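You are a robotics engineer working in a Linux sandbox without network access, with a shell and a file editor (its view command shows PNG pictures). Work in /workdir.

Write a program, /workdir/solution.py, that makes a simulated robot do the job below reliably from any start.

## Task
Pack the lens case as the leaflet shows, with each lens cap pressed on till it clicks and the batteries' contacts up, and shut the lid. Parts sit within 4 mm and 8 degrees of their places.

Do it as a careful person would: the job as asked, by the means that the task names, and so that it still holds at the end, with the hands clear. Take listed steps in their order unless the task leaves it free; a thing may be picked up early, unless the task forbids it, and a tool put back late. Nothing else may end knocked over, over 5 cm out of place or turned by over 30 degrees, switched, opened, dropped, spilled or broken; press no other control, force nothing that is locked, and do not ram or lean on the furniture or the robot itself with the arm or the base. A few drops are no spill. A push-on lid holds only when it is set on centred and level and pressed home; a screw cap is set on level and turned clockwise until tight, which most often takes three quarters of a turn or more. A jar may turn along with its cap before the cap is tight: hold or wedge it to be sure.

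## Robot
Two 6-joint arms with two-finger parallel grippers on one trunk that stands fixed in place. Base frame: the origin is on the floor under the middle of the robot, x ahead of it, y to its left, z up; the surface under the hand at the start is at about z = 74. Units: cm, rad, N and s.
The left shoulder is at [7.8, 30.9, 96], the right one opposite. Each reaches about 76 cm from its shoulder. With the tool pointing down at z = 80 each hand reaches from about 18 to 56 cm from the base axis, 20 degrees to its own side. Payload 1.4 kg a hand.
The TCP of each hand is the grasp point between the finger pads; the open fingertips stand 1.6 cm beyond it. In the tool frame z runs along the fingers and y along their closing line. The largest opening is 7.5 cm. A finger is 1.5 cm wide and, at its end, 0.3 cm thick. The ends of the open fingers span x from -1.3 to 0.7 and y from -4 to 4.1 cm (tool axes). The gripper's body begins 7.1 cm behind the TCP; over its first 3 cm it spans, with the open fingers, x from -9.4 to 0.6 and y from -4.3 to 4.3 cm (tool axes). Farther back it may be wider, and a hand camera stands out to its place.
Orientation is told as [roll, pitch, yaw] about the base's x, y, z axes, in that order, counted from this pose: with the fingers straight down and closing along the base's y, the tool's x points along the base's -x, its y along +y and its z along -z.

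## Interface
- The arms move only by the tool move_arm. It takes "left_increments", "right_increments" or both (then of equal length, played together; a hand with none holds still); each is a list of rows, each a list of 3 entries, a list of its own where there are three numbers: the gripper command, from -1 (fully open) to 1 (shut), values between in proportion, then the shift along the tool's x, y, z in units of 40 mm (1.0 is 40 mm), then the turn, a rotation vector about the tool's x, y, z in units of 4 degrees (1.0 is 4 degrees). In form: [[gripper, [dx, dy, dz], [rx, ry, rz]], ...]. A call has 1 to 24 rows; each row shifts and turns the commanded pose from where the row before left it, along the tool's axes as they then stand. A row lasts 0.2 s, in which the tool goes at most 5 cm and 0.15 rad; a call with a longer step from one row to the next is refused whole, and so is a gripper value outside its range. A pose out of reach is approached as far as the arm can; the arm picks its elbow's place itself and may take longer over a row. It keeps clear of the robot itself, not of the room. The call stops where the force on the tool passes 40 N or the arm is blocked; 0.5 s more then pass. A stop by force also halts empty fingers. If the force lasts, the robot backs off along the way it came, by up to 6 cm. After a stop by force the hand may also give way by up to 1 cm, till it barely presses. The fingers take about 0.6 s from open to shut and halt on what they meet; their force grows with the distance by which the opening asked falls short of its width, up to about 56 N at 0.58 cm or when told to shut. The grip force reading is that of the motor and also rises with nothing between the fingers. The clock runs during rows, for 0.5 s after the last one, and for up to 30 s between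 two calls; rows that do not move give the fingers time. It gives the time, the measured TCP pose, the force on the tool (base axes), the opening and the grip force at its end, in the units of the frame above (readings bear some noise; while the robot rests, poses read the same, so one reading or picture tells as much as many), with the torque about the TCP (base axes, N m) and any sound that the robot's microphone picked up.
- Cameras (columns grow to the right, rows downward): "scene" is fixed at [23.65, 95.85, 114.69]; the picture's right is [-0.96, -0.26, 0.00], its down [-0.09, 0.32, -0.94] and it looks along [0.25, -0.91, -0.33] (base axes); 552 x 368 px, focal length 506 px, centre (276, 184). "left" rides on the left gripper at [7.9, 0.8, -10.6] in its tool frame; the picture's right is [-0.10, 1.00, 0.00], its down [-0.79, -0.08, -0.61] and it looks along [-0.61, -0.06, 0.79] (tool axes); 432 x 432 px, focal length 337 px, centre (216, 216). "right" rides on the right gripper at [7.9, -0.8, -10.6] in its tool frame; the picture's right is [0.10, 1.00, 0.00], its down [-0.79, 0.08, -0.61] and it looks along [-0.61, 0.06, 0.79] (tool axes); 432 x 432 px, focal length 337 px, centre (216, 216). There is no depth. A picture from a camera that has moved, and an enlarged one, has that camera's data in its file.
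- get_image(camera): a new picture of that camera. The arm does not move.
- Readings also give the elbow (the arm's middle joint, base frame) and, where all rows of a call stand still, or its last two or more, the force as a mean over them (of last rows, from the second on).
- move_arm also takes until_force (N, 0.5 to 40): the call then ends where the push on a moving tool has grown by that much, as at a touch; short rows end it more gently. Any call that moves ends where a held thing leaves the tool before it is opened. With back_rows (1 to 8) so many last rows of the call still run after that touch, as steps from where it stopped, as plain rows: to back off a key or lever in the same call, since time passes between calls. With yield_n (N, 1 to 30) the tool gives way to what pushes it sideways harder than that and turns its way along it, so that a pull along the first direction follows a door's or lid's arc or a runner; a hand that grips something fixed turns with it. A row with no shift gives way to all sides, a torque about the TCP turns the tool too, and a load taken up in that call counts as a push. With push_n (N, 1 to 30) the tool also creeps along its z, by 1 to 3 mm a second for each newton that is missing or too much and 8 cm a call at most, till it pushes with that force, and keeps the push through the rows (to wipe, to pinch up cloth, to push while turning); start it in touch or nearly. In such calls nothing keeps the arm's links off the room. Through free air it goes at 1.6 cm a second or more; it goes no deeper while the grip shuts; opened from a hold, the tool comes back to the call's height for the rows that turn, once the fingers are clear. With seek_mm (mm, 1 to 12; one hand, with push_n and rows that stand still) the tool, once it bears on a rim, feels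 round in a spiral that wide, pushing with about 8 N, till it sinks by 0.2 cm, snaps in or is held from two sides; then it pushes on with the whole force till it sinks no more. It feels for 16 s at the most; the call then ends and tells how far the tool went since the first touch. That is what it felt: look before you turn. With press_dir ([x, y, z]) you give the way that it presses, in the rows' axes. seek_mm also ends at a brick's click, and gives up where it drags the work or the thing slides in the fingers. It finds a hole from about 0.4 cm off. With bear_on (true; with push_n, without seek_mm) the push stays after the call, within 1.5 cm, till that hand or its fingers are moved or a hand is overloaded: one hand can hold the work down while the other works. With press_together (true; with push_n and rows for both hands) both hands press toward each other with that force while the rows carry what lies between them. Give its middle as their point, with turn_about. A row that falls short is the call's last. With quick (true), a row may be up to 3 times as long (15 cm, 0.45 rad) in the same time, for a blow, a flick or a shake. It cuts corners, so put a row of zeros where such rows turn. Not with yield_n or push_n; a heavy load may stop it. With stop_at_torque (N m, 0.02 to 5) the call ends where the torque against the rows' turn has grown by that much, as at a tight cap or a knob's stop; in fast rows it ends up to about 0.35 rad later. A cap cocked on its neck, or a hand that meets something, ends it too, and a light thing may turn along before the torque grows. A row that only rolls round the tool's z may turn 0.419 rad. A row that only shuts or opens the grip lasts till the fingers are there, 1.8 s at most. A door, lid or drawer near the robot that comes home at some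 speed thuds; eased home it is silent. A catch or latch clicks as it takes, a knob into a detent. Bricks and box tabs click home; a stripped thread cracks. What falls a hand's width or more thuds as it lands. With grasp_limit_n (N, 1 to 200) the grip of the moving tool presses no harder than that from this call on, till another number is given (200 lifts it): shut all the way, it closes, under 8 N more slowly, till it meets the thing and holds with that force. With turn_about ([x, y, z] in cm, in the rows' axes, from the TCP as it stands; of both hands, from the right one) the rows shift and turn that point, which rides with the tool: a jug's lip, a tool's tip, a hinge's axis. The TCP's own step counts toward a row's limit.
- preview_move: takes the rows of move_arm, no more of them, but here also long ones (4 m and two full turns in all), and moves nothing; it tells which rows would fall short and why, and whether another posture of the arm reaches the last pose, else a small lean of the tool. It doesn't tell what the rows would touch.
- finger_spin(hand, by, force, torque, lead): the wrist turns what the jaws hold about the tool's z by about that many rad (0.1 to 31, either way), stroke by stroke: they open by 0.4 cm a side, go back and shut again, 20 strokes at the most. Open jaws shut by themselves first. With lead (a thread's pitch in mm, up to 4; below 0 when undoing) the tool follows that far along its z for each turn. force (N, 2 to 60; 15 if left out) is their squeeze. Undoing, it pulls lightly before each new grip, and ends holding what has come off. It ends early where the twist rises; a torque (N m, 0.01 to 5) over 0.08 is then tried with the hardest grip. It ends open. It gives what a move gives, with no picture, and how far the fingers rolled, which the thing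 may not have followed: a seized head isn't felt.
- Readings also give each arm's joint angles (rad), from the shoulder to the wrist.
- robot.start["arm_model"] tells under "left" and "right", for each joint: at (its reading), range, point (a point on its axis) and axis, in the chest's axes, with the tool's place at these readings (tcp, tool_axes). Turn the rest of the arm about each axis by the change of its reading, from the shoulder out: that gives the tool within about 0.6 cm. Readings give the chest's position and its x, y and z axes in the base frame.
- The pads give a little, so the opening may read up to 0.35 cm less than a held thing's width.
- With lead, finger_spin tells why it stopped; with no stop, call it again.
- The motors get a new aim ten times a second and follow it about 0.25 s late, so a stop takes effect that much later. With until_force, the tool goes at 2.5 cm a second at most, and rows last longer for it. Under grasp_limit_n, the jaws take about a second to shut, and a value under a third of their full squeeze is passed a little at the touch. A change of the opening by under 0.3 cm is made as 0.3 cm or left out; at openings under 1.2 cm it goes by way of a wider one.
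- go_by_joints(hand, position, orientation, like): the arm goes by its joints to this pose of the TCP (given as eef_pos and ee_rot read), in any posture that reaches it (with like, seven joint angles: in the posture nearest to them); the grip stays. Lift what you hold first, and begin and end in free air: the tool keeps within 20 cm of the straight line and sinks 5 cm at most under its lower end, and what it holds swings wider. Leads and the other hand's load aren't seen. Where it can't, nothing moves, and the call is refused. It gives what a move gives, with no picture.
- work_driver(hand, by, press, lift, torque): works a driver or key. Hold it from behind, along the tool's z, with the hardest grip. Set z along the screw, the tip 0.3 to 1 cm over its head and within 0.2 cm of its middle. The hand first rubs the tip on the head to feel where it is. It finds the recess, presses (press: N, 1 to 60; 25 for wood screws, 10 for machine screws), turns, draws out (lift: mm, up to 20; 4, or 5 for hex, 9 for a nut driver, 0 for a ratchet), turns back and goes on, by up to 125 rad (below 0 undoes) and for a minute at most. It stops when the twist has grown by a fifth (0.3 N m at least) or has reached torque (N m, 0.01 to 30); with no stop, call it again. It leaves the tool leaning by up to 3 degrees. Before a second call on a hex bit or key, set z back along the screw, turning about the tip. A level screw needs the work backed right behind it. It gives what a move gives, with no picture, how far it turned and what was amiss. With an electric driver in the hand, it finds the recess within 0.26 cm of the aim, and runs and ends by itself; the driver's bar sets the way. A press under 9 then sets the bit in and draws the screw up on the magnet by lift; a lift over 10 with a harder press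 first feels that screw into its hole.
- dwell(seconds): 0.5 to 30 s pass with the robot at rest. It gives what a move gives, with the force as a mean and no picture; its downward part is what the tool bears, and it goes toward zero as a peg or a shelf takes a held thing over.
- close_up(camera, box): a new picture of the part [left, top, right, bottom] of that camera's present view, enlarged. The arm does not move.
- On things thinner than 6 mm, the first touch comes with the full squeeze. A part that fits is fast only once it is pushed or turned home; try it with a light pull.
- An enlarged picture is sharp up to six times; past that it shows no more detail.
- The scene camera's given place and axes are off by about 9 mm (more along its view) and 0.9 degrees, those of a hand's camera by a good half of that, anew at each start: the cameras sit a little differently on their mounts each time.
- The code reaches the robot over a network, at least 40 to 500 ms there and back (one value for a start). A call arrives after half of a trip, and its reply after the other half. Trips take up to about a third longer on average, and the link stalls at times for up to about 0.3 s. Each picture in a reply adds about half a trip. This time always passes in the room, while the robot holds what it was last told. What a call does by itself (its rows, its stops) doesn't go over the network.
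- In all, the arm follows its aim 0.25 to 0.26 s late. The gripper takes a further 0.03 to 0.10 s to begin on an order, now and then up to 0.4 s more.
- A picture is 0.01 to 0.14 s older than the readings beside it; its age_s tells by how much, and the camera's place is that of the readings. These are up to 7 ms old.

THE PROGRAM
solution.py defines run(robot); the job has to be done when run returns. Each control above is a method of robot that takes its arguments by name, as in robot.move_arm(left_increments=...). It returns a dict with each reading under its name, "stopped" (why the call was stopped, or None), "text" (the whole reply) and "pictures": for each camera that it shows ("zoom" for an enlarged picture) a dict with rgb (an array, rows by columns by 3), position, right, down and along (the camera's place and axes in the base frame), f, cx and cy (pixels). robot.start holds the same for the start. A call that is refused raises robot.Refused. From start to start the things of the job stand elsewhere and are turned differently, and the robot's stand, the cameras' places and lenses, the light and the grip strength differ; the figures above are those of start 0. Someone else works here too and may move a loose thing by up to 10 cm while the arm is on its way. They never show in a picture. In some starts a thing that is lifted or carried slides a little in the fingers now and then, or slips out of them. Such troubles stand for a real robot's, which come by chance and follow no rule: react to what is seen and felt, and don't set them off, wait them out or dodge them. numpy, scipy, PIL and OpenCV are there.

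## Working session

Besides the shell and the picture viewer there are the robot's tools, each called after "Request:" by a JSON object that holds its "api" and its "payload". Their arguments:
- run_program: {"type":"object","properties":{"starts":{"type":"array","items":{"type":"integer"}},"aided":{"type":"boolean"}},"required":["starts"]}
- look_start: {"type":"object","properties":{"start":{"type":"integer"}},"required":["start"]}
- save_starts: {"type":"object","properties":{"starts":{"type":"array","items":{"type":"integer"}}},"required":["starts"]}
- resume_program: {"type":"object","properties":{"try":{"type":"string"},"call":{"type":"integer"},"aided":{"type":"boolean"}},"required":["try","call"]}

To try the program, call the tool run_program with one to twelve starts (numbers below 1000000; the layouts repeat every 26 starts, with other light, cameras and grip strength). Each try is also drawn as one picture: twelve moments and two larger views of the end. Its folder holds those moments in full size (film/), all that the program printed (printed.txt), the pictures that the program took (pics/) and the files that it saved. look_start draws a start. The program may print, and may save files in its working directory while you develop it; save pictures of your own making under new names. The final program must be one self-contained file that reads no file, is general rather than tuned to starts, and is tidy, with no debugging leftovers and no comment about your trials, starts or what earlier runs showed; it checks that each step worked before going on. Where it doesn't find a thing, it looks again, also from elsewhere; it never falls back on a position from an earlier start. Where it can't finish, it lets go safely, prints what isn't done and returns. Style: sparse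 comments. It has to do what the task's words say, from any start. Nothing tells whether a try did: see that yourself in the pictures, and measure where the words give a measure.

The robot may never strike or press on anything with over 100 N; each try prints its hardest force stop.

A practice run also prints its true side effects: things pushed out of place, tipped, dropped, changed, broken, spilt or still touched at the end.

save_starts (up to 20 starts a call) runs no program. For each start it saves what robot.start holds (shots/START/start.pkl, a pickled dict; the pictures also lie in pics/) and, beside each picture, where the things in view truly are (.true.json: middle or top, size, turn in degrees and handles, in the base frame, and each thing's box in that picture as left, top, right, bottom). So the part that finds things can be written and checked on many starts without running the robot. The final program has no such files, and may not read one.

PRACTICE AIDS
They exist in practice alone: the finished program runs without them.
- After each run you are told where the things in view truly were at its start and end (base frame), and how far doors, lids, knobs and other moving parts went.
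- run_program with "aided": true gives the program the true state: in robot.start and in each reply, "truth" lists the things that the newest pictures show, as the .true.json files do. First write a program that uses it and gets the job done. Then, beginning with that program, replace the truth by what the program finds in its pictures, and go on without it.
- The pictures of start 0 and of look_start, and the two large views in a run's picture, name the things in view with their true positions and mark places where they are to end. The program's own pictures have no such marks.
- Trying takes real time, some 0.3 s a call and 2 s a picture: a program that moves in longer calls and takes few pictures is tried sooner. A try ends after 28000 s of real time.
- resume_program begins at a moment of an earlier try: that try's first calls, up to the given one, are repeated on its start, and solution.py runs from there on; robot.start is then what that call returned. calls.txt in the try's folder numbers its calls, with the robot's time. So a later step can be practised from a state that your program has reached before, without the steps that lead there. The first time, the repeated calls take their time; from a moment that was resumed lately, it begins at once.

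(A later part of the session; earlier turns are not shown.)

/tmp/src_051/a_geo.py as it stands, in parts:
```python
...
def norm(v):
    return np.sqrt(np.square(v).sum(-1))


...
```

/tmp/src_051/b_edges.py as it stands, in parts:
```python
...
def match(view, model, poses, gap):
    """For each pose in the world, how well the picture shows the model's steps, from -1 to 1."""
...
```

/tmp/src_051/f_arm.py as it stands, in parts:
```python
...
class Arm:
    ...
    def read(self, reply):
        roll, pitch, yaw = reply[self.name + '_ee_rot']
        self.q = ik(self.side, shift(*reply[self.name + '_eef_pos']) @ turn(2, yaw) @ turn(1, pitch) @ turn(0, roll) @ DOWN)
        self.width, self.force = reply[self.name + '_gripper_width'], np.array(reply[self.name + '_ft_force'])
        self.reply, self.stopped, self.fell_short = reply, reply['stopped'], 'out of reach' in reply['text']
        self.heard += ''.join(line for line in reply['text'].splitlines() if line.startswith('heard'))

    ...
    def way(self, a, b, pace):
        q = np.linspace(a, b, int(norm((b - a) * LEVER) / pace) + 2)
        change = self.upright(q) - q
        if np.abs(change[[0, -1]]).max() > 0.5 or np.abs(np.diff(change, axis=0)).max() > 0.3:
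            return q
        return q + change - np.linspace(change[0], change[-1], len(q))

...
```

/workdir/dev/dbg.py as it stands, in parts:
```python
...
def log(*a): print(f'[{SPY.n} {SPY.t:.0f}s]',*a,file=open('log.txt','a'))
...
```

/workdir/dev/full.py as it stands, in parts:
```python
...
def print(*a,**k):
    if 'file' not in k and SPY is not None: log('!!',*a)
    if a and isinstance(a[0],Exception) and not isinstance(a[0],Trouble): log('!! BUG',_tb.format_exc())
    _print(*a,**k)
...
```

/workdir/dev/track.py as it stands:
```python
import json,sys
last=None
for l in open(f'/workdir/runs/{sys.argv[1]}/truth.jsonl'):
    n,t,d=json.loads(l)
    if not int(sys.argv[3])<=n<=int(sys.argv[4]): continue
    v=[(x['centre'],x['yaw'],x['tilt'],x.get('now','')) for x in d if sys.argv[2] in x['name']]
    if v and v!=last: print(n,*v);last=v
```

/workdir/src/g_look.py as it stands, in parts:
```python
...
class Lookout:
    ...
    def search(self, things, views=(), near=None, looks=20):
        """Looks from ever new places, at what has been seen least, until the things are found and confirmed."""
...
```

```bash
cd /workdir; sed -n 1,45p runs/053_start60/log.txt | cut -c1-170; grep -c 'MOVE drag' runs/053_start60/log.txt; echo; tail -32 runs/053_start68/log.txt | cut -c1-220
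```

```text
[67 104s]   search True [] leaflet True
[67 104s]   table [ 26.4  -31.71  77.12  51.97] cal [-0.26  0.85 -0.26 -5.11  0.61  3.58 -1.01 -0.05  0.19 -0.12  0.12 -0.   -0.06 -0.2   0.09 -0.23  0.1  -0.19  0.2   0.
 -0.26  0.45  0.18]
[67 104s] MOVE white cap right tilt 24 24 lean 0 0 cost 9.0 from [ 60.68 -13.13] err 0.03 aside [ 37.31 -29.05]
[70 138s]   refit white cap m0.86 s0.98 moved [ 0.03 -0.08  0.06]
[76 146s]   hold s1.00 n49 w4.17 shift [-0.02 -0.   -0.01] turn [ 0.01 -0.47 -0.  ]
[78 152s]   hold s1.00 n49 w4.17 shift [-0.02 -0.   -0.02] turn [-0.04 -0.37  0.02]
[84 161s]   refit white cap m0.84 s0.95 moved [ 0.04  0.13 -0.08]
[84 161s] MOVE drag right [ 3.5 -4. ] [-0.71 -0.71] 11 from [60.88  4.24] -5 to [54.55 -2.8 ] -23
[96 191s] STOP stopped in row 20 (right hand): the arm was blocked (hand on something outside); the commanded pose is now the measured one
[101 198s]   case [60.84  3.97] -6 (array([59.51,  4.7 ]), -5)
[101 198s] MOVE drag right [ 3.5 -4. ] [-0.71 -0.71] 11 from [60.84  3.97] -6 to [54.51 -3.08] -23
[113 224s] STOP stopped in row 19 (right hand): the arm was blocked (hand on something outside); the commanded pose is now the measured one
[119 235s]   case [60.65  4.13] -5 (array([59.51,  4.7 ]), -5)
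[119 235s] MOVE drag right [ 3.5 -4. ] [-0.71 -0.71] 11 from [60.65  4.13] -5 to [54.33 -2.9 ] -23
[130 262s] STOP stopped in row 7 (right hand): the arm was blocked (hand on something outside); the commanded pose is now the measured one
[135 269s]   case [60.58  4.18] -5 (array([59.51,  4.7 ]), -5)
[135 269s] MOVE drag right [ 3.5 -4. ] [-0.71 -0.71] 11 from [60.58  4.18] -5 to [54.26 -2.86] -23
[145 292s] STOP stopped in row 8 (right hand): the arm was blocked (hand on something outside); the commanded pose is now the measured one
[150 299s]   case [60.49  4.  ] -6 (array([59.51,  4.7 ]), -5)
[150 299s] MOVE drag right [ 3.5 -4. ] [-0.71 -0.71] 11 from [60.49  4.  ] -6 to [54.16 -3.04] -23
[160 323s] STOP stopped in row 8 (right hand): the arm was blocked (hand on something outside); the commanded pose is now the measured one
[165 329s]   case [60.41  4.1 ] -5 (array([59.51,  4.7 ]), -5)
[165 329s] MOVE drag right [ 3.5 -4. ] [-0.71 -0.71] 11 from [60.41  4.1 ] -5 to [54.09 -2.94] -23
[177 358s] STOP stopped in row 20 (right hand): the arm was blocked (hand on something outside); the commanded pose is now the measured one
[182 364s]   case [60.43  3.79] -6 (array([59.51,  4.6 ]), -5)
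[182 364s] MOVE drag right [ 3.5 -4. ] [-0.71 -0.71] 11 from [60.43  3.79] -6 to [54.11 -3.26] -23
[194 393s] STOP stopped in row 19 (right hand): the arm was blocked (hand on something outside); the commanded pose is now the measured one
[199 402s]   case [60.29  3.96] -5 (array([59.51,  4.6 ]), -5)
[199 402s] MOVE drag right [ 3.5 -4. ] [-0.71 -0.71] 11 from [60.29  3.96] -5 to [53.97 -3.07] -23
[209 429s] STOP stopped in row 7 (right hand): the arm was blocked (hand on something outside); the commanded pose is now the measured one
[214 436s]   case [60.28  3.76] -6 (array([59.51,  4.6 ]), -5)
[214 436s] MOVE drag right [ 3.5 -4. ] [-0.71 -0.71] 11 from [60.28  3.76] -6 to [53.96 -3.28] -23
[226 465s] STOP stopped in row 20 (right hand): the arm was blocked (hand on something outside); the commanded pose is now the measured one
[231 472s]   case [60.17  3.89] -6 (array([59.51,  4.6 ]), -5)
[231 472s] MOVE drag right [ 3.5 -4. ] [-0.71 -0.71] 11 from [60.17  3.89] -6 to [53.84 -3.16] -23
[243 501s] STOP stopped in row 19 (right hand): the arm was blocked (hand on something outside); the commanded pose is now the measured one
[248 510s]   case [60.29  3.63] -5 (array([59.51,  4.6 ]), -5)
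[248 510s] MOVE drag right [ 3.5 -4. ] [-0.71 -0.71] 11 from [60.29  3.63] -5 to [53.96 -3.41] -23
[260 540s] STOP stopped in row 20 (right hand): the arm was blocked (hand on something outside); the commanded pose is now the measured one
[265 547s]   case [60.2   3.59] -6 (array([59.41,  4.6 ]), -5)
[265 547s] MOVE drag right [ 3.5 -4. ] [-0.71 -0.71] 11 from [60.2   3.59] -6 to [53.88 -3.46] -23
[275 571s] STOP stopped in row 7 (right hand): the arm was blocked (hand on something outside); the commanded pose is now the measured one
[281 583s]   case [60.09  3.85] -6 (array([59.51,  4.6 ]), -5)
[281 583s] MOVE drag right [ 3.5 -4. ] [-0.71 -0.71] 11 from [60.09  3.85] -6 to [53.77 -3.19] -23
97

[401 750s]   sightings battery [([45.3, -24.6, 76.9], 70), ([49.7, -23.7, 76.2], 113)] TRUE [([33.3, -11.6, 77.4], 0), ([65.6, -31.5, 75.1], 90)]
[406 766s]   totals [np.float64(-0.06)]
[406 766s]   make_out False ([45.3, -24.6, 76.9], 70) tumbled True TRUE [([33.3, -11.6, 77.4], 0), ([65.6, -31.5, 75.1], 90)]
[411 783s]   totals [np.float64(0.35)]
[411 783s]   make_out False ([49.7, -23.7, 76.2], 113) tumbled True TRUE [([33.3, -11.6, 77.4], 0), ([65.6, -31.5, 75.1], 90)]
[413 791s]   sightings battery [([61.0, -34.2, 76.4], 108), ([53.6, -28.0, 76.7], 68), ([46.6, -24.2, 77.2], 119)] TRUE [([33.3, -11.6, 77.4], 0), ([65.6, -31.5, 75.1], 90)]
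[418 806s]   totals [np.float64(0.13)]
[418 806s]   make_out False ([61.0, -34.2, 76.4], 108) tumbled True TRUE [([33.3, -11.6, 77.4], 0), ([65.6, -31.5, 75.1], 90)]
[423 821s]   totals [np.float64(-0.02)]
[423 821s]   make_out False ([53.6, -28.0, 76.7], 68) tumbled True TRUE [([33.3, -11.6, 77.4], 0), ([65.6, -31.5, 75.1], 90)]
[427 834s]   totals [np.float64(0.0)]
[427 834s]   make_out False ([46.6, -24.2, 77.2], 119) tumbled True TRUE [([33.3, -11.6, 77.4], 0), ([65.6, -31.5, 75.1], 90)]
[429 842s]   sightings battery [([48.1, -24.2, 77.0], 110), ([66.1, -33.0, 77.1], 130), ([64.2, -31.3, 77.0], 117), ([65.4, -31.7, 76.9], 108)] TRUE [([33.3, -11.6, 77.4], 0), ([65.6, -31.5, 75.1], 90)]
[435 862s]   totals [np.float64(0.48)]
[435 862s]   make_out True ([63.5, -30.9, 77.2], 78) tumbled True TRUE [([33.3, -11.6, 77.4], 0), ([65.6, -31.5, 75.1], 90)]
[435 862s]   search True [('battery', 4.72)] leaflet True
[435 862s] !! the next step is out of reach
[435 862s] RECOVER
[438 886s] !! the next step is out of reach
[438 886s] RECOVER
[439 903s] !! the next step is out of reach
[439 903s] RECOVER
[440 918s] !! the next step is out of reach
[440 918s] RECOVER
[441 937s] !! the next step is out of reach
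[441 937s] RECOVER
[442 956s] !! the next step is out of reach
[442 956s] RECOVER
[443 971s] !! the next step is out of reach
[443 971s] RECOVER
[446 991s] !! Not done: pack the battery, shut the lid
[446 991s] END cpu 236
```

```bash
cd /workdir; sed -i "s/x\['yaw'\],x\['tilt'\]/x.get('yaw'),x.get('tilt')/" dev/track.py; sed -n '/^\(8[5-9]\|9[0-9]\|10[01]\) /,+1p' runs/053_start60/trace.txt | cut -c1-250; python dev/track.py 053_start60 'lens case' 84 102
```

```text
85 168.4 right 3 at [ 35.54 -28.99  82.12] off [ 0.01 -0.1   0.01] F [ 0.8  0.4 -0.5] w 0.0 {}
      q [0.05 0.09 2.42 0.25 0.05 0.18] lead [ 0.   -0.01  0.   -0.    0.    0.01] 
86 172.4 right 16 at [61.6  -1.36 84.87] off [ 0.1  -0.01  0.7 ] F [-3.8 -1.3  1.1] w 0.0 {}
      q [ 0.39  1.01  0.99  0.59 -0.09  1.5 ] lead [ 0.   -0.01  0.   -0.    0.    0.01] 
88 174.4 right 6 at [61.94 -1.15 81.55] off [-0.21 -0.13 -0.1 ] F [-3.1 -1.2 -0.1] w 0.0 {}
      q [ 0.39  1.09  0.97  0.55 -0.09  1.5 ] lead [ 0.    0.01 -0.01  0.   -0.    0.  ] 
90 176.1 right 4 at [62.72 -0.83 79.66] off [ 0.09 -0.06 -0.1 ] F [-3.1 -1.4  1.2] w 0.0 {}
      q [ 0.39  1.17  0.9   0.54 -0.09  1.5 ] lead [ 0.    0.02 -0.02  0.   -0.01  0.  ] 
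91 178.3 right 8 at [63.81 -0.08 78.27] off [0.5  0.33 1.2 ] F [-3.5 -1.7  1.9] w 0.0 {}
      q [ 0.4   1.24  0.83  0.51 -0.1   1.5 ] lead [ 0.    0.01 -0.   -0.01 -0.01  0.  ] 
92 179.7 right 4 at [63.83 -0.31 78.32] off [1.17 0.69 0.93] F [4.  3.3 0.4] w 0.0 {}
      q [ 0.39  1.2   0.92  0.42 -0.1   1.5 ] lead [ 0.    0.01 -0.   -0.01 -0.01  0.  ] 
93 182.1 right 9 at [63.59 -0.59 78.19] off [3.42 2.41 3.94] F [3.1 2.5 2.8] w 0.0 {}
      q [ 0.39  1.2   0.93  0.43 -0.1   1.5 ] lead [ 0.    0.01 -0.   -0.01 -0.01  0.  ] 
94 184.6 right 8 at [63.18 -0.87 78.13] off [5.31 3.88 5.91] F [11.   8.   1.8] w 0.0 {}
      q [ 0.39  1.17  0.98  0.4  -0.1   1.49] lead [ 0.    0.01 -0.   -0.01 -0.01  0.  ] 
96 190.6 right 20 at [63.35 -0.36 79.21] off [7.79 6.07 8.58] F [-0.2  0.3  0.4] w 0.0 {}
      q [ 0.39  1.14  1.03  0.34 -0.11  1.51] lead [ 0.  0. -0.  0.  0.  0.] stops so far: 1 | stopped in row 20 (right hand): the arm was blocked (hand on something outside); the commanded pose is now the measured one
98 192.4 right 2 at [63.82  0.08 79.72] off [0.12 0.08 0.5 ] F [-2.8 -1.   0.6] w 0.0 {}
      q [ 0.39  1.15  0.99  0.36 -0.12  1.51] lead [ 0. -0.  0. -0.  0.  0.] stops so far: 1
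99 194.9 right 9 at [61.89 -1.03 85.65] off [ 0.12  0.03 -0.87] F [2.8 0.3 0.3] w 0.0 {}
      q [ 0.39  0.96  1.12  0.43 -0.12  1.51] lead [ 0.    0.01 -0.01  0.01  0.    0.  ] stops so far: 1
100 197.6 right 10 at [46.45  7.04 86.55] off [-0.01 -0.07  0.55] F [-1.4 -3.1  0.3] w 0.0 {}
      q [0.92 0.96 0.98 0.96 0.78 1.35] lead [ 0.   -0.01  0.01  0.01  0.   -0.  ] stops so far: 1
84 ([59.4, 3.4, 75.9], -5.0, 0, '')
86 ([59.4, 3.4, 75.9], -5.0, 0, '') ([60.8, 19.2, 85.5], None, None, 107.7)
94 ([59.4, 3.4, 75.9], -5.0, 0, '') ([60.8, 19.2, 85.5], None, None, 108.0)
```

View /workdir/runs/053_start60/film.png

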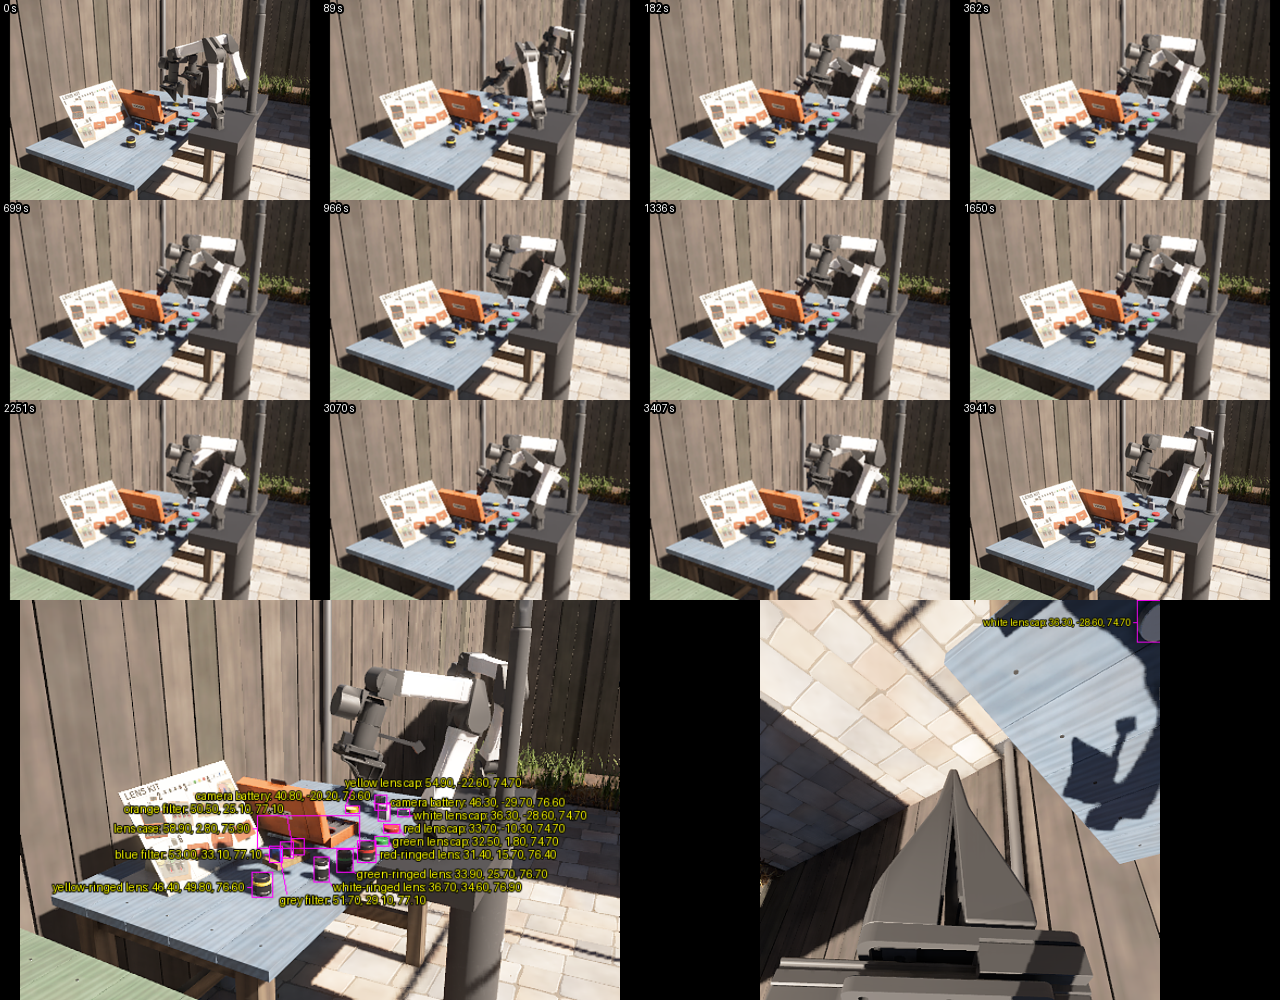

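```bash
cd /workdir; cat > dev/drags.py <<'E'
import glob,re,sys,numpy as np
for r in sorted(glob.glob('/workdir/runs/0[2-9]*')):
    try: L=open(r+'/log.txt').read().splitlines();T=open(r+'/trace.txt').read().splitlines()
    except: continue
    if int(r.split('/')[-1][:3])<int(sys.argv[1]): continue
    rows={}
    for i,l in enumerate(T):
        m=re.match(r'(\d+) (\S+) (left|right) (\d+) at \[(.*?)\] off \[(.*?)\] F \[(.*?)\] w (\S+)',l)
        if m:
            q=re.search(r'q \[(.*?)\]',T[i+1]) if i+1<len(T) else None
            rows[int(m[1])]=[np.array(m[k].split(),float) for k in(5,6,7)]+[np.array(q[1].split(),float) if q else np.zeros(6)]
    k=0
    for i,l in enumerate(L):
        if 'MOVE drag' not in l: continue
        k+=1
        if k>4: break
        n=int(re.match(r'\[(\d+)',l)[1]);nx=next((x for x in L[i+1:] if ' case [' in x or 'MOVE' in x),None)
        if nx is None or ' case [' not in nx: continue
        e=int(re.match(r'\[(\d+)',nx)[1]);R=[rows[j] for j in range(n+2,e-2) if j in rows and rows[j][0][2]<80]
        if not R: continue
        m=re.search(r'drag (\w+) \[(.*?)\] \[(.*?)\] (\d+) from \[(.*?)\] (\S+) to \[(.*?)\] (\S+)',l);way=np.array(m[3].split(),float)
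        got=np.array(re.search(r'case \[(.*?)\]',nx)[1].split(),float);a=np.array(m[5].split(),float);b=np.array(m[7].split(),float)
        F=[-x[2][:2]@way for x in R];q=R[0][3];s=1 if m[1]=='left' else -1;rad=R[0][0][:2]-[6,30*s]
        print(r.split('/')[-1],m[1][0],'%-12s'%m[2].split()[0],'len',m[4],'reach %.0f'%np.linalg.norm(rad),'way.rad %+.1f'%(way@rad/np.linalg.norm(rad)),'tilt %.0f'%np.degrees(np.pi-q[1]-q[2]-q[3]),'roll %.1f'%q[5],'z %.1f'%min(x[0][2] for x in R),'Fmax %.0f'%max(F),'off %.1f'%max(np.linalg.norm(x[1]) for x in R),'moved %.1f/%.1f'%(np.linalg.norm(got-a),np.linalg.norm(b-a)),'STOP' if any('STOP' in x for x in L[i:L.index(nx)]) else '')
E
python dev/drags.py 28; grep -n -A12 'def loaded' src/*.py
```

```text
028_start0 r 10.3         len 3 reach 31 way.rad -0.2 tilt 180 roll 0.0 z 77.3 Fmax 19 off 8.1 moved 2.5/1.9 
028_start4 r 11.18        len 3 reach 35 way.rad +0.6 tilt 180 roll 0.0 z 77.2 Fmax 13 off 6.5 moved 3.6/2.8 
028_start6 r 10.3         len 3 reach 42 way.rad +1.0 tilt 180 roll 0.0 z 77.9 Fmax 12 off 13.8 moved 3.7/2.9 STOP
031_start8 l -3.42        len 11 reach 55 way.rad -0.4 tilt 180 roll 0.0 z 76.8 Fmax 11 off 6.9 moved 9.4/9.7 
032_start20 l -10.72       len 5 reach 51 way.rad -0.8 tilt 180 roll 0.0 z 76.8 Fmax 10 off 7.2 moved 4.5/4.5 
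034_start13 r 10.3         len 3 reach 36 way.rad -0.8 tilt 180 roll 0.0 z 77.5 Fmax 10 off 6.6 moved 1.6/3.0 
034_start13 r 10.3         len 3 reach 35 way.rad -1.0 tilt 180 roll 0.0 z 77.5 Fmax 9 off 7.2 moved 2.4/2.3 
034_start17 l 3.88         len 3 reach 48 way.rad +0.4 tilt 180 roll 0.0 z 77.3 Fmax 9 off 5.3 moved 2.0/2.9 
034_start21 r 10.3         len 5 reach 44 way.rad -0.7 tilt 180 roll 0.0 z 77.8 Fmax 9 off 5.4 moved 2.9/2.9 
034_start22 r 3.5          len 3 reach 39 way.rad -0.4 tilt 180 roll 0.0 z 77.5 Fmax 9 off 4.8 moved 2.6/2.7 
034_start9 r 11.18        len 3 reach 32 way.rad +1.0 tilt 180 roll 0.0 z 77.3 Fmax 10 off 9.5 moved 7.4/3.0 
046_start10 r 10.3         len 9 reach 38 way.rad +0.4 tilt 180 roll 0.0 z 77.8 Fmax 10 off 5.1 moved 5.9/5.4 
046_start10 r 10.3         len 3 reach 43 way.rad +1.0 tilt 180 roll 0.0 z 77.9 Fmax 10 off 5.8 moved 3.0/2.0 
046_start10 r 3.5          len 11 reach 48 way.rad -0.4 tilt 180 roll 0.0 z 77.5 Fmax 12 off 7.4 moved 10.1/9.3 
046_start10 r 3.5          len 5 reach 42 way.rad +0.5 tilt 180 roll 0.0 z 78.2 Fmax 11 off 8.1 moved 7.2/4.2 STOP
047_start10 r 10.3         len 7 reach 42 way.rad -0.9 tilt 180 roll 0.0 z 76.9 Fmax 11 off 6.6 moved 8.1/6.3 
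047_start10 r 10.3         len 7 reach 33 way.rad -0.5 tilt 180 roll 0.0 z 77.6 Fmax 9 off 4.1 moved 4.1/5.8 
047_start10 r 10.3         len 3 reach 33 way.rad -0.7 tilt 180 roll 0.0 z 77.6 Fmax 8 off 4.3 moved 2.3/2.9 
050_start49 l 10.3         len 7 reach 63 way.rad -1.0 tilt 34 roll -1.6 z 77.8 Fmax 6 off 13.2 moved 0.5/4.8 STOP
050_start49 l 10.3         len 9 reach 62 way.rad -1.0 tilt 34 roll -1.6 z 77.7 Fmax 8 off 12.8 moved 0.6/6.0 STOP
050_start49 l 3.5          len 7 reach 63 way.rad -0.7 tilt 34 roll -1.6 z 77.7 Fmax 14 off 13.8 moved 0.4/7.0 STOP
050_start49 l 3.5          len 5 reach 63 way.rad -0.7 tilt 35 roll -1.6 z 77.7 Fmax 10 off 12.0 moved 0.3/5.0 STOP
050_start51 r 10.3         len 5 reach 35 way.rad -0.8 tilt -3 roll -0.0 z 77.6 Fmax 8 off 4.6 moved 3.4/2.9 
052_start58 r 10.3         len 3 reach 42 way.rad +1.0 tilt 1 roll -0.0 z 78.2 Fmax 12 off 8.7 moved 3.9/2.9 
052_start62 r 10.3         len 9 reach 38 way.rad +0.4 tilt 2 roll -0.0 z 78.0 Fmax 9 off 6.5 moved 5.8/5.4 
052_start62 r -10.72       len 11 reach 58 way.rad -0.9 tilt 28 roll 0.7 z 77.0 Fmax 10 off 14.7 moved 5.9/6.5 STOP
052_start62 r 10.3         len 5 reach 40 way.rad -0.2 tilt 3 roll -0.0 z 77.7 Fmax 9 off 4.7 moved 4.7/4.4 
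052_start62 r 10.3         len 7 reach 39 way.rad +0.6 tilt 3 roll -0.0 z 78.3 Fmax 13 off 8.2 moved 5.9/7.0 
052_start65 r 10.3         len 3 reach 36 way.rad -1.0 tilt 2 roll -0.1 z 77.7 Fmax 14 off 9.7 moved 1.7/2.7 
053_start60 r 3.5          len 11 reach 64 way.rad -1.0 tilt 30 roll 1.5 z 78.1 Fmax 13 off 13.1 moved 0.3/9.5 STOP
053_start60 r 3.5          len 11 reach 64 way.rad -1.0 tilt 31 roll 1.5 z 78.2 Fmax 9 off 12.9 moved 0.2/9.5 STOP
053_start60 r 3.5          len 11 reach 64 way.rad -1.0 tilt 32 roll 1.5 z 78.1 Fmax 5 off 9.9 moved 0.1/9.5 STOP
053_start60 r 3.5          len 11 reach 63 way.rad -1.0 tilt 31 roll 1.5 z 78.1 Fmax 5 off 10.4 moved 0.2/9.5 STOP
053_start69 l 3.88         len 3 reach 48 way.rad +0.4 tilt 9 roll -0.3 z 77.2 Fmax 10 off 5.1 moved 3.1/2.9 
053_start72 l -10.72       len 5 reach 52 way.rad -1.0 tilt 19 roll 0.0 z 76.8 Fmax 10 off 8.8 moved 4.2/4.9 
053_start73 r 10.3         len 5 reach 44 way.rad -0.7 tilt 2 roll 0.0 z 77.7 Fmax 7 off 4.4 moved 2.7/2.9 
053_start76 r 10.3         len 3 reach 32 way.rad -0.6 tilt 4 roll 0.1 z 77.6 Fmax 7 off 4.0 moved 2.2/1.7 
053_start78 r 10.3         len 3 reach 31 way.rad -0.2 tilt 1 roll -0.0 z 77.6 Fmax 9 off 4.2 moved 1.5/1.9 
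src/a_geo.py:150:def loaded(side, q, force):
src/a_geo.py-151-    """The joint angles to ask for so that the soft joints, held at q, push with this force."""
src/a_geo.py-152-    levers = (fk(side, q[..., None, :] + 1e-4 * np.eye(6)) - fk(side, q)[..., None, :, :])[..., :3, 3] / 1e-4
src/a_geo.py-153-    return q + levers @ force / STIFFNESS
src/a_geo.py-154-
src/a_geo.py-155-
src/a_geo.py-156-def camera_mount(side):
src/a_geo.py-157-    along = unit([-0.6097, -0.0593 * side, 0.7904])
src/a_geo.py-158-    right = unit([-0.0975 * side, 0.9952, 0.0])
src/a_geo.py-159-    right = unit(right - along * (right @ along))
src/a_geo.py-160-    T = shift(7.96, 0.765 * side, -10.64)
src/a_geo.py-161-    T[:3, :3] = np.c_[right, np.cross(along, right), along]
src/a_geo.py-162-    return T
```

```bash
cd /workdir; wc -l src/*; cat src/j_job.py
```

```text
   162 src/a_geo.py
   227 src/b_edges.py
   301 src/c_models.py
   437 src/d_world.py
    35 src/e_body.py
   277 src/f_arm.py
   229 src/g_look.py
   218 src/h_plan.py
   277 src/i_hands.py
   341 src/j_job.py
  2504 total


# Deciding what to do next.

KINDS = 'lens', 'cap', 'filter', 'battery'
LIMIT = {'take': 5.5, 'lens': 4.5, 'cap': 4.5, 'filter': 4.5, 'battery': 4.5, 'lid': 4.0}
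Need = namedtuple('Need', 'part strain limit')


def least_strain(picks, places):
    return min(table.min() for table in picks.values()) + min(table.min() for _, _, table in places)


class Planner(Hands):
    def __init__(self, robot):
        super().__init__(robot)
        self.hopeful, self.bad_pockets = True, []

    def around(self, part, case=None, skip=(), lid=None):
        """The solids to stay clear of while handling a part; a cap is to touch its lens, and foam may be grazed."""
        case = shift(z=-0.3 * part.tumbled) @ (self.world.case if case is None else case)
        return self.world.solids((*skip, *self.world.mates(part)), case, lid) + STAND

    def picks(self, part, pose, solids):
        table = sides(part)[:, None] @ turning_grips(part) if part.tumbled else grips(part)
        return {arm: pick_strain(arm, part, pose, solids, table) for arm in self.arms}

    def places(self, part, case, solids):
        return [(arm, seat, place_strain(arm, part, case @ seat, solids))
                for arm in self.arms for seat in self.world.free_seats(part)]

    def direct(self, part, picks, places, case):
        return cheapest(best_carry(arm, part, picks[arm], table, case @ seat, seat) for arm, seat, table in places)

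    def righting(self, part, avoid=()):
        """The first of the carries, each with a turn about the closing line, that stand a tumbled part up."""
        solids, picks = self.world.solids((part,)) + STAND, self.picks(part, part.pose, self.around(part))
        spots, frames, table = free_spots(self.world, part, solids + list(avoid), 800)[0][:45], sides(part), turning_grips(part)
        spots, widths = np.stack([spots, spots @ turn(2, np.pi)]), np.round(breadth(part, frames), 1)
        options, lever = [Carry(np.inf, None, part, None, None, None)], norm((table @ shift(z=1.1) - part.middle)[:, :3, 3])
        for width in np.unique(widths) if spots.size else ():
            side = frames[widths == width][0]
            costs = np.array([pick_strain(arm, part, rests(part, side, spots)[..., None, :, :], solids, side @ table)
                              for arm in self.arms])
            to_go = np.where(np.arange(4) % (2 if part.kind == 'filter' else 4), np.inf, np.zeros(costs.shape[1:-1]))
            for _ in range(3):
                holding = (costs + to_go[..., None]).min((1, 2, 3), keepdims=True)
                resting = 4 + (costs + holding).min((0, 4))
                # A part lying one way round is the same as one lying the other way on the reversed spot.
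                to_go = np.minimum(to_go, np.minimum(resting, resting[::-1, :, [0, 3, 2, 1]]))
            for arm, onward in zip(self.arms, costs + to_go[..., None]):
                total = np.where((widths == width)[:, None], picks[arm] + onward.min((0, 1, 2)) + 0.4 * lever, np.inf)
                k, g = np.unravel_index((total + part.failures * RANDOM.random(total.shape)).argmin(), total.shape)
                pose = rests(part, frames[k], spots).reshape(-1, 4, 4)[onward[..., g].argmin()]
                options.append(Carry(total[k, g], arm, part, frames[k] @ table[g], pose, None))
        return cheapest(options)

    def aside(self, part, case, avoid=()):
        """To the best spot on the table from which to take the part to its seat once the case is at this pose."""
        if part.tumbled:
            return self.righting(part, avoid)
        picks = self.picks(part, part.pose, self.around(part))
        places = self.places(part, case, self.around(part, case, self.world.loose(), LID_OPEN))
        solids = self.world.solids((part,)) + STAND + case_solids(case)
        options = [Carry(np.inf, None, part, None, None, None)]
        for spot, room in list(zip(*free_spots(self.world, part, solids + list(avoid), 800)))[:50]:
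            there = self.picks(part, spot, solids)
            first = cheapest(best_carry(arm, part, picks[arm], there[arm], spot) for arm in picks)
            second = min(self.direct(part, there, places, case).cost, 10)
            options.append(first._replace(cost=first.cost + second + 4 / room + norm(spot[:3, 3] - part.pose[:3, 3]) / 80))
        return cheapest(options)

    def next_carry(self, part):
        """Straight to its seat, or first to a spot where the same or the other hand can take it better."""
        if part.tumbled:
            return self.righting(part)
        solids, case = self.around(part), self.world.case
        picks, places = self.picks(part, part.pose, solids), self.places(part, case, solids)
        direct = self.direct(part, picks, places, case)
        if direct.cost <= least_strain(picks, places) + {'cap': 1.5, 'filter': 10}.get(part.kind, 3):
            return direct
        relay = self.aside(part, case)
        return direct if direct.cost < relay.cost else relay

    def unblock(self, parts):
        """The carry that takes away a neighbour which keeps the hands from one of these parts."""
        case = self.world.case
        standing = [p for p in self.world.loose() if p.slot is None and p.pose is not None]
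        for part in parts:
            near = sorted(set(standing) - {part}, key=lambda p: norm(p.pose[:2, 3] - part.pose[:2, 3]))[:4]
            for others in [[p] for p in near] + [near]:
                picks = self.picks(part, part.pose, self.around(part, skip=others))
                places = self.places(part, case, self.around(part, skip=others, lid=LID_OPEN))
                if others and np.isfinite(least_strain(picks, places)):
                    keep_out = [Solid(part.pose, (-9, 9), (-9, 9), (0, 6), 9)]
                    carry = cheapest(self.aside(other, case, keep_out) for other in others)
                    if np.isfinite(carry.cost):
                        return carry
        return None

    def taking(self, part, *lids):
        """The need to reach a part with the lid at one of these angles. The limit allows for a far part's own strain."""
        def strain_at(case):
            return min(table.min() for lid in lids
                       for table in self.picks(part, part.pose, self.around(part, case, self.world.loose(), lid)).values())
        return Need(part, strain_at, max(LIMIT['take'], strain_at(shift(x=500)) + 1.5))

    def placing(self, part, seat):
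        earlier = [p for p in self.world.loose() if KINDS.index(p.kind) <= KINDS.index(part.kind)]

        def strain_at(case):
            solids = self.around(part, case, self.world.loose(), LID_OPEN)
            solids += [p.solid(case @ s) for p in earlier for s in p.seats() if norm(s[:2, 3] - seat[:2, 3]) > 1]
            return min(place_strain(arm, part, case @ seat, solids).min() for arm in self.arms)
        return Need(part, strain_at, LIMIT[part.kind])

    def shutting(self):
        def strain_at(case):
            return min(plan_lid(arm, self.world, case, LID_OPEN, 0.0, self.world.loose()).cost for arm in self.arms)
        return Need(None, strain_at, LIMIT['lid'])

    def swing_to(self, goal):
        swing = cheapest(plan_lid(arm, self.world, self.world.case, self.world.lid, goal) for arm in self.arms)
        return swing if np.isfinite(swing.cost) else None

    def pull_options(self, case, pockets, discs, least):
        """Every drag from this pose by an arm that reaches a pocket, with the discs that it comes too near."""
        ways = circle(0, 0, 0, 1, 16)[0][:, :2]
        corners = case_solids(shift())[0].corners()
        front = min(apply(self.world.case, corners)[:, 0].min() - 0.5, self.world.table[0, 0] + 0.5)
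        for pocket in pockets:
            cost, arm = cheapest((pin_strain(arm, self.world, case, pocket, self.world.loose()).min(), arm) for arm in self.arms)
            if cost < 5:
                poses = trail(case, pocket, ways, 11)
                near = np.logical_or.accumulate(clearance(poses, discs) < least, 1)
                on_table = apply(poses, corners)[..., 0].min(-1) > front
                for k, length in zip(*grid(range(len(ways)), (3, 5, 7, 9, 11))):
                    if on_table[k, length - 1]:
                        yield (Drag(arm, pocket, ways[k], length, poses[k, :length]), near[k, length - 1],
                               cost + 6 * self.bad_pockets.count(tuple(pocket)))

    def plan_drags(self, needs, spare):
        """The cheapest drags after which all needs are met, and the parts to take out of their way first.
        spare holds the needs to reach those parts that can be taken at present."""
        world, movable = self.world, {need.part for need in spare}
        things = [t for t in world.loose() + [world.rack] if t.pose is not None]
        owners = np.array([t for t in things for _ in outline(t)] + [None] * len(world.leaflet_outline()))
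        discs = np.vstack([outline(t) for t in things] + [world.leaflet_outline()])
        least = np.minimum(clearance(world.case, discs) - 0.2, 1.5)
        pockets = {tuple(seat[:2, 3]) for p in world.loose('lens') + world.loose('battery') for seat in world.free_seats(p)}
        heap, order, tried, expanded = [(0.0, 0, (), frozenset(), False)], itertools.count(1), set(), set()

        def cell(case, size):
            return tuple(np.round(np.r_[case[:2, 3], 18 * yaw_of(case)] / size))

        def holds(need, drag):
            return all(need.strain(case) < need.limit - 0.7 for case in drag.poses[:-3:-1])

        def pinned(drag):
            return pin_strain(drag.arm, world, drag.poses[-1], drag.pocket, world.loose()).min() < 5

        while heap and len(tried) < 2500:
            cost, _, drags, in_way, done = heapq.heappop(heap)
            if done:
                return drags, in_way
            case = drags[-1].poses[-1] if drags else world.case
            if drags and cell(case, 2) not in tried:
                unmet = next((need for need in needs if not holds(need, drags[-1])), None)
                if unmet:
                    needs = [unmet] + [need for need in needs if need is not unmet]
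                elif pinned(drags[-1]):
                    buried = {need.part for need in spare if not holds(need, drags[-1])} - in_way
                    heapq.heappush(heap, (cost + 3 * len(buried), next(order), drags, in_way | buried, True))
                else:
                    continue
                tried.add(cell(case, 2))
            if len(drags) < 4 and cell(case, 4) not in expanded and (not drags or pinned(drags[-1])):
                expanded.add(cell(case, 4))
                for drag, near, effort in self.pull_options(case, map(np.array, sorted(pockets)), discs, least):
                    met = frozenset(owners[near]) - in_way
                    if met <= movable and cell(drag.poses[-1], 2) not in tried:
                        extra = 2.5 + drag.length / 6 + effort / 2 + 3 * len(met)
                        heapq.heappush(heap, (cost + extra, next(order), drags + (drag,), in_way | met, False))
        return None

    def next_move(self):
        """The case is slid till all is in reach, parts behind the lid are fetched with it half lowered, then all is packed."""
        world, case, loose = self.world, self.world.case, self.world.loose()
        if not loose:
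            return self.swing_to(0.0)
        known = [p for p in loose if p.pose is not None]
        for carry in (self.righting(p, case_solids(case)) for p in known if p.tumbled):
            if np.isfinite(carry.cost):
                return carry
        spare = [need for need in (self.taking(p, LID_OPEN) for p in known) if need.strain(case) <= need.limit]
        shut_in = [p for p in known if p not in [need.part for need in spare]]
        lowered = world.lid if world.lid < 1.4 else LID_AJAR + LID_PLAY
        behind = [n.part for n in (self.taking(p, lowered) for p in shut_in)
                  if n.part.slot is None and n.strain(case) <= n.limit and n.part.failures < 6]
        if world.lid < LID_OPEN:
            carry = cheapest([Carry(np.inf, *[None] * 5)] + [self.aside(p, case, case_solids(case)) for p in behind])
            carry = carry if np.isfinite(carry.cost) else self.unblock(behind)
            if carry:
                return carry
            for part in shut_in:
                part.failures += 3
            return self.swing_to(LID_OPEN)
        due = next(world.loose(kind) for kind in KINDS if world.loose(kind))
        needs = [self.taking(p, LID_OPEN, LID_AJAR + LID_PLAY) if p.slot is None else self.taking(p, LID_OPEN)
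                 for p in shut_in + [need.part for need in spare if need.part.slot is not None]]
        needs = [need for need in needs if np.isfinite(need.limit)] + [self.shutting()]
        needs += [self.placing(p, seat) for p in {p.name: p for p in loose}.values() for seat in world.free_seats(p)]
        spare = [need for need in spare if need.part.slot is None]
        unmet = [need for need in needs if need.strain(case) > need.limit]
        if len(known) < len(loose) and not self.peeked and self.swing_to(LID_AJAR):
            self.peeked = True
            return self.swing_to(LID_AJAR)
        plan = unmet and self.hopeful and self.plan_drags(unmet + [n for n in needs if n not in unmet], spare)
        self.hopeful = self.hopeful and plan is not None
        if plan:
            return self.clear_way(*plan, due)
        carries = [self.next_carry(p) for p in due if p.pose is not None and p not in behind]
        carry = min(carries, key=lambda carry: carry.cost + 2 * carry.part.failures, default=None)
        if behind and self.swing_to(LID_AJAR):
            self.hopeful = True
            return self.swing_to(LID_AJAR)
        if carry and np.isfinite(carry.cost):
            return carry
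        for need in unmet:
            plan = need.part in due and self.plan_drags([need], spare)
            if plan:
                return self.clear_way(*plan, due)
        if not carries:
            self.must_search = True
            raise Trouble(f'the {due[0].name} was not found')
        return self.unblock([carry.part for carry in carries])

    def clear_way(self, drags, in_way, due):
        """Packs or sets aside one of the parts in the case's way; with none left, the first drag."""
        if not in_way:
            return drags[0]
        swept = [s for drag in drags for case in drag.poses[::2] for s in case_solids(case)]
        options = []
        for part in in_way:
            carry = self.next_carry(part) if part in due else None
            if not (carry and carry.seat is not None and carry.cost < 6
                    and all(norm(carry.seat[:2, 3] - drag.pocket) > 1 for drag in drags) and part.kind != 'battery'):
                carry = self.aside(part, drags[-1].poses[-1], swept)
            options.append(carry)
        carry = cheapest(options)
        return carry if np.isfinite(carry.cost) else self.unblock(list(in_way))


class Packer(Planner):
    def __init__(self, robot):
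        super().__init__(robot)
        self.move, self.troubled = None, False
        self.setbacks = Trouble, robot.Refused, ValueError, np.linalg.LinAlgError

    def pack(self):
        self.survey()
        patience = 25
        for _ in range(100):
            try:
                self.step()
            except self.setbacks as trouble:
                print(trouble)
                self.note_failure()
                patience -= 4 if self.move is None else 1
            if patience < 0 or not self.world.loose() and self.world.lid == 0:
                return

    def step(self):
        world, self.move = self.world, None
        for arm in self.arms if self.troubled else ():
            self.recover(arm)
        self.troubled = False
        if world.adrift:
            self.find_case()
        if self.must_search:
            self.search_missing()
        self.move = self.next_move()
        if self.move is None:
            raise Trouble('the next step is out of reach')
        {Carry: self.carry, Drag: self.drag, Swing: self.swing}[type(self.move)](self.move)

    def note_failure(self):
        self.troubled = True
        if isinstance(self.move, Carry):
            self.move.part.failures += 1
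        if isinstance(self.move, Drag):
            self.bad_pockets.append(tuple(self.move.pocket))
        if isinstance(self.move, (Drag, Swing)):
            self.world.adrift = 10.0

    def recover(self, arm):
        """Takes back any push, gets the hand clear, and stands a part that it still holds on the table."""
        if arm.parked and arm.held is None:
            return
        if arm.held is not None and arm.held.kind == 'cap' and 'snap' in arm.heard:
            arm.held.seat = arm.held.seats()[0]
            self.let_go(arm, 1.0)
        if arm.dropped:
            arm.held.pose = arm.tool @ arm.hold
            self.mislay(arm.held, tumbled=True)
            arm.held = None
        arm.line(arm.tool, 0.6)
        if arm.tool[2, 3] < TABLE + 12:
            arm.go(shift(z=3) @ arm.tool, 0.6)
            arm.go(hover(arm.tool, max(TABLE + 12 - arm.tool[2, 3], 0.0)))
        if arm.held is not None:
            if self.world.adrift:
                self.find_case()
            self.check_hold(arm)
            self.put_back(arm)

    def withdraw(self, arm):
        """Parks the arm. A part for which no place is found is lowered onto what is below it."""
        with suppress(*self.setbacks):
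            if self.troubled:
                self.recover(arm)
        with suppress(*self.setbacks):
            if arm.held is not None:
                arm.line(shift(z=TABLE - arm.held.lowest(arm.tool @ arm.hold)) @ arm.tool, 0.4, until_force=8)
                self.let_go(arm, 2.0)
                arm.go(hover(arm.tool, 8.0))
            arm.travel(arm.park)

    def undone(self):
        return [f'pack the {part.name}' for part in self.world.loose()] + ['shut the lid'] * bool(self.world.lid)


def run(robot):
    packer = Packer(robot)
    try:
        packer.pack()
    except packer.setbacks as trouble:
        print(trouble)
    for arm in sorted(packer.arms, key=lambda arm: arm.parked):
        packer.withdraw(arm)
    print('Not done: ' + ', '.join(packer.undone()) if packer.undone() else 'The case is packed and shut.')
```

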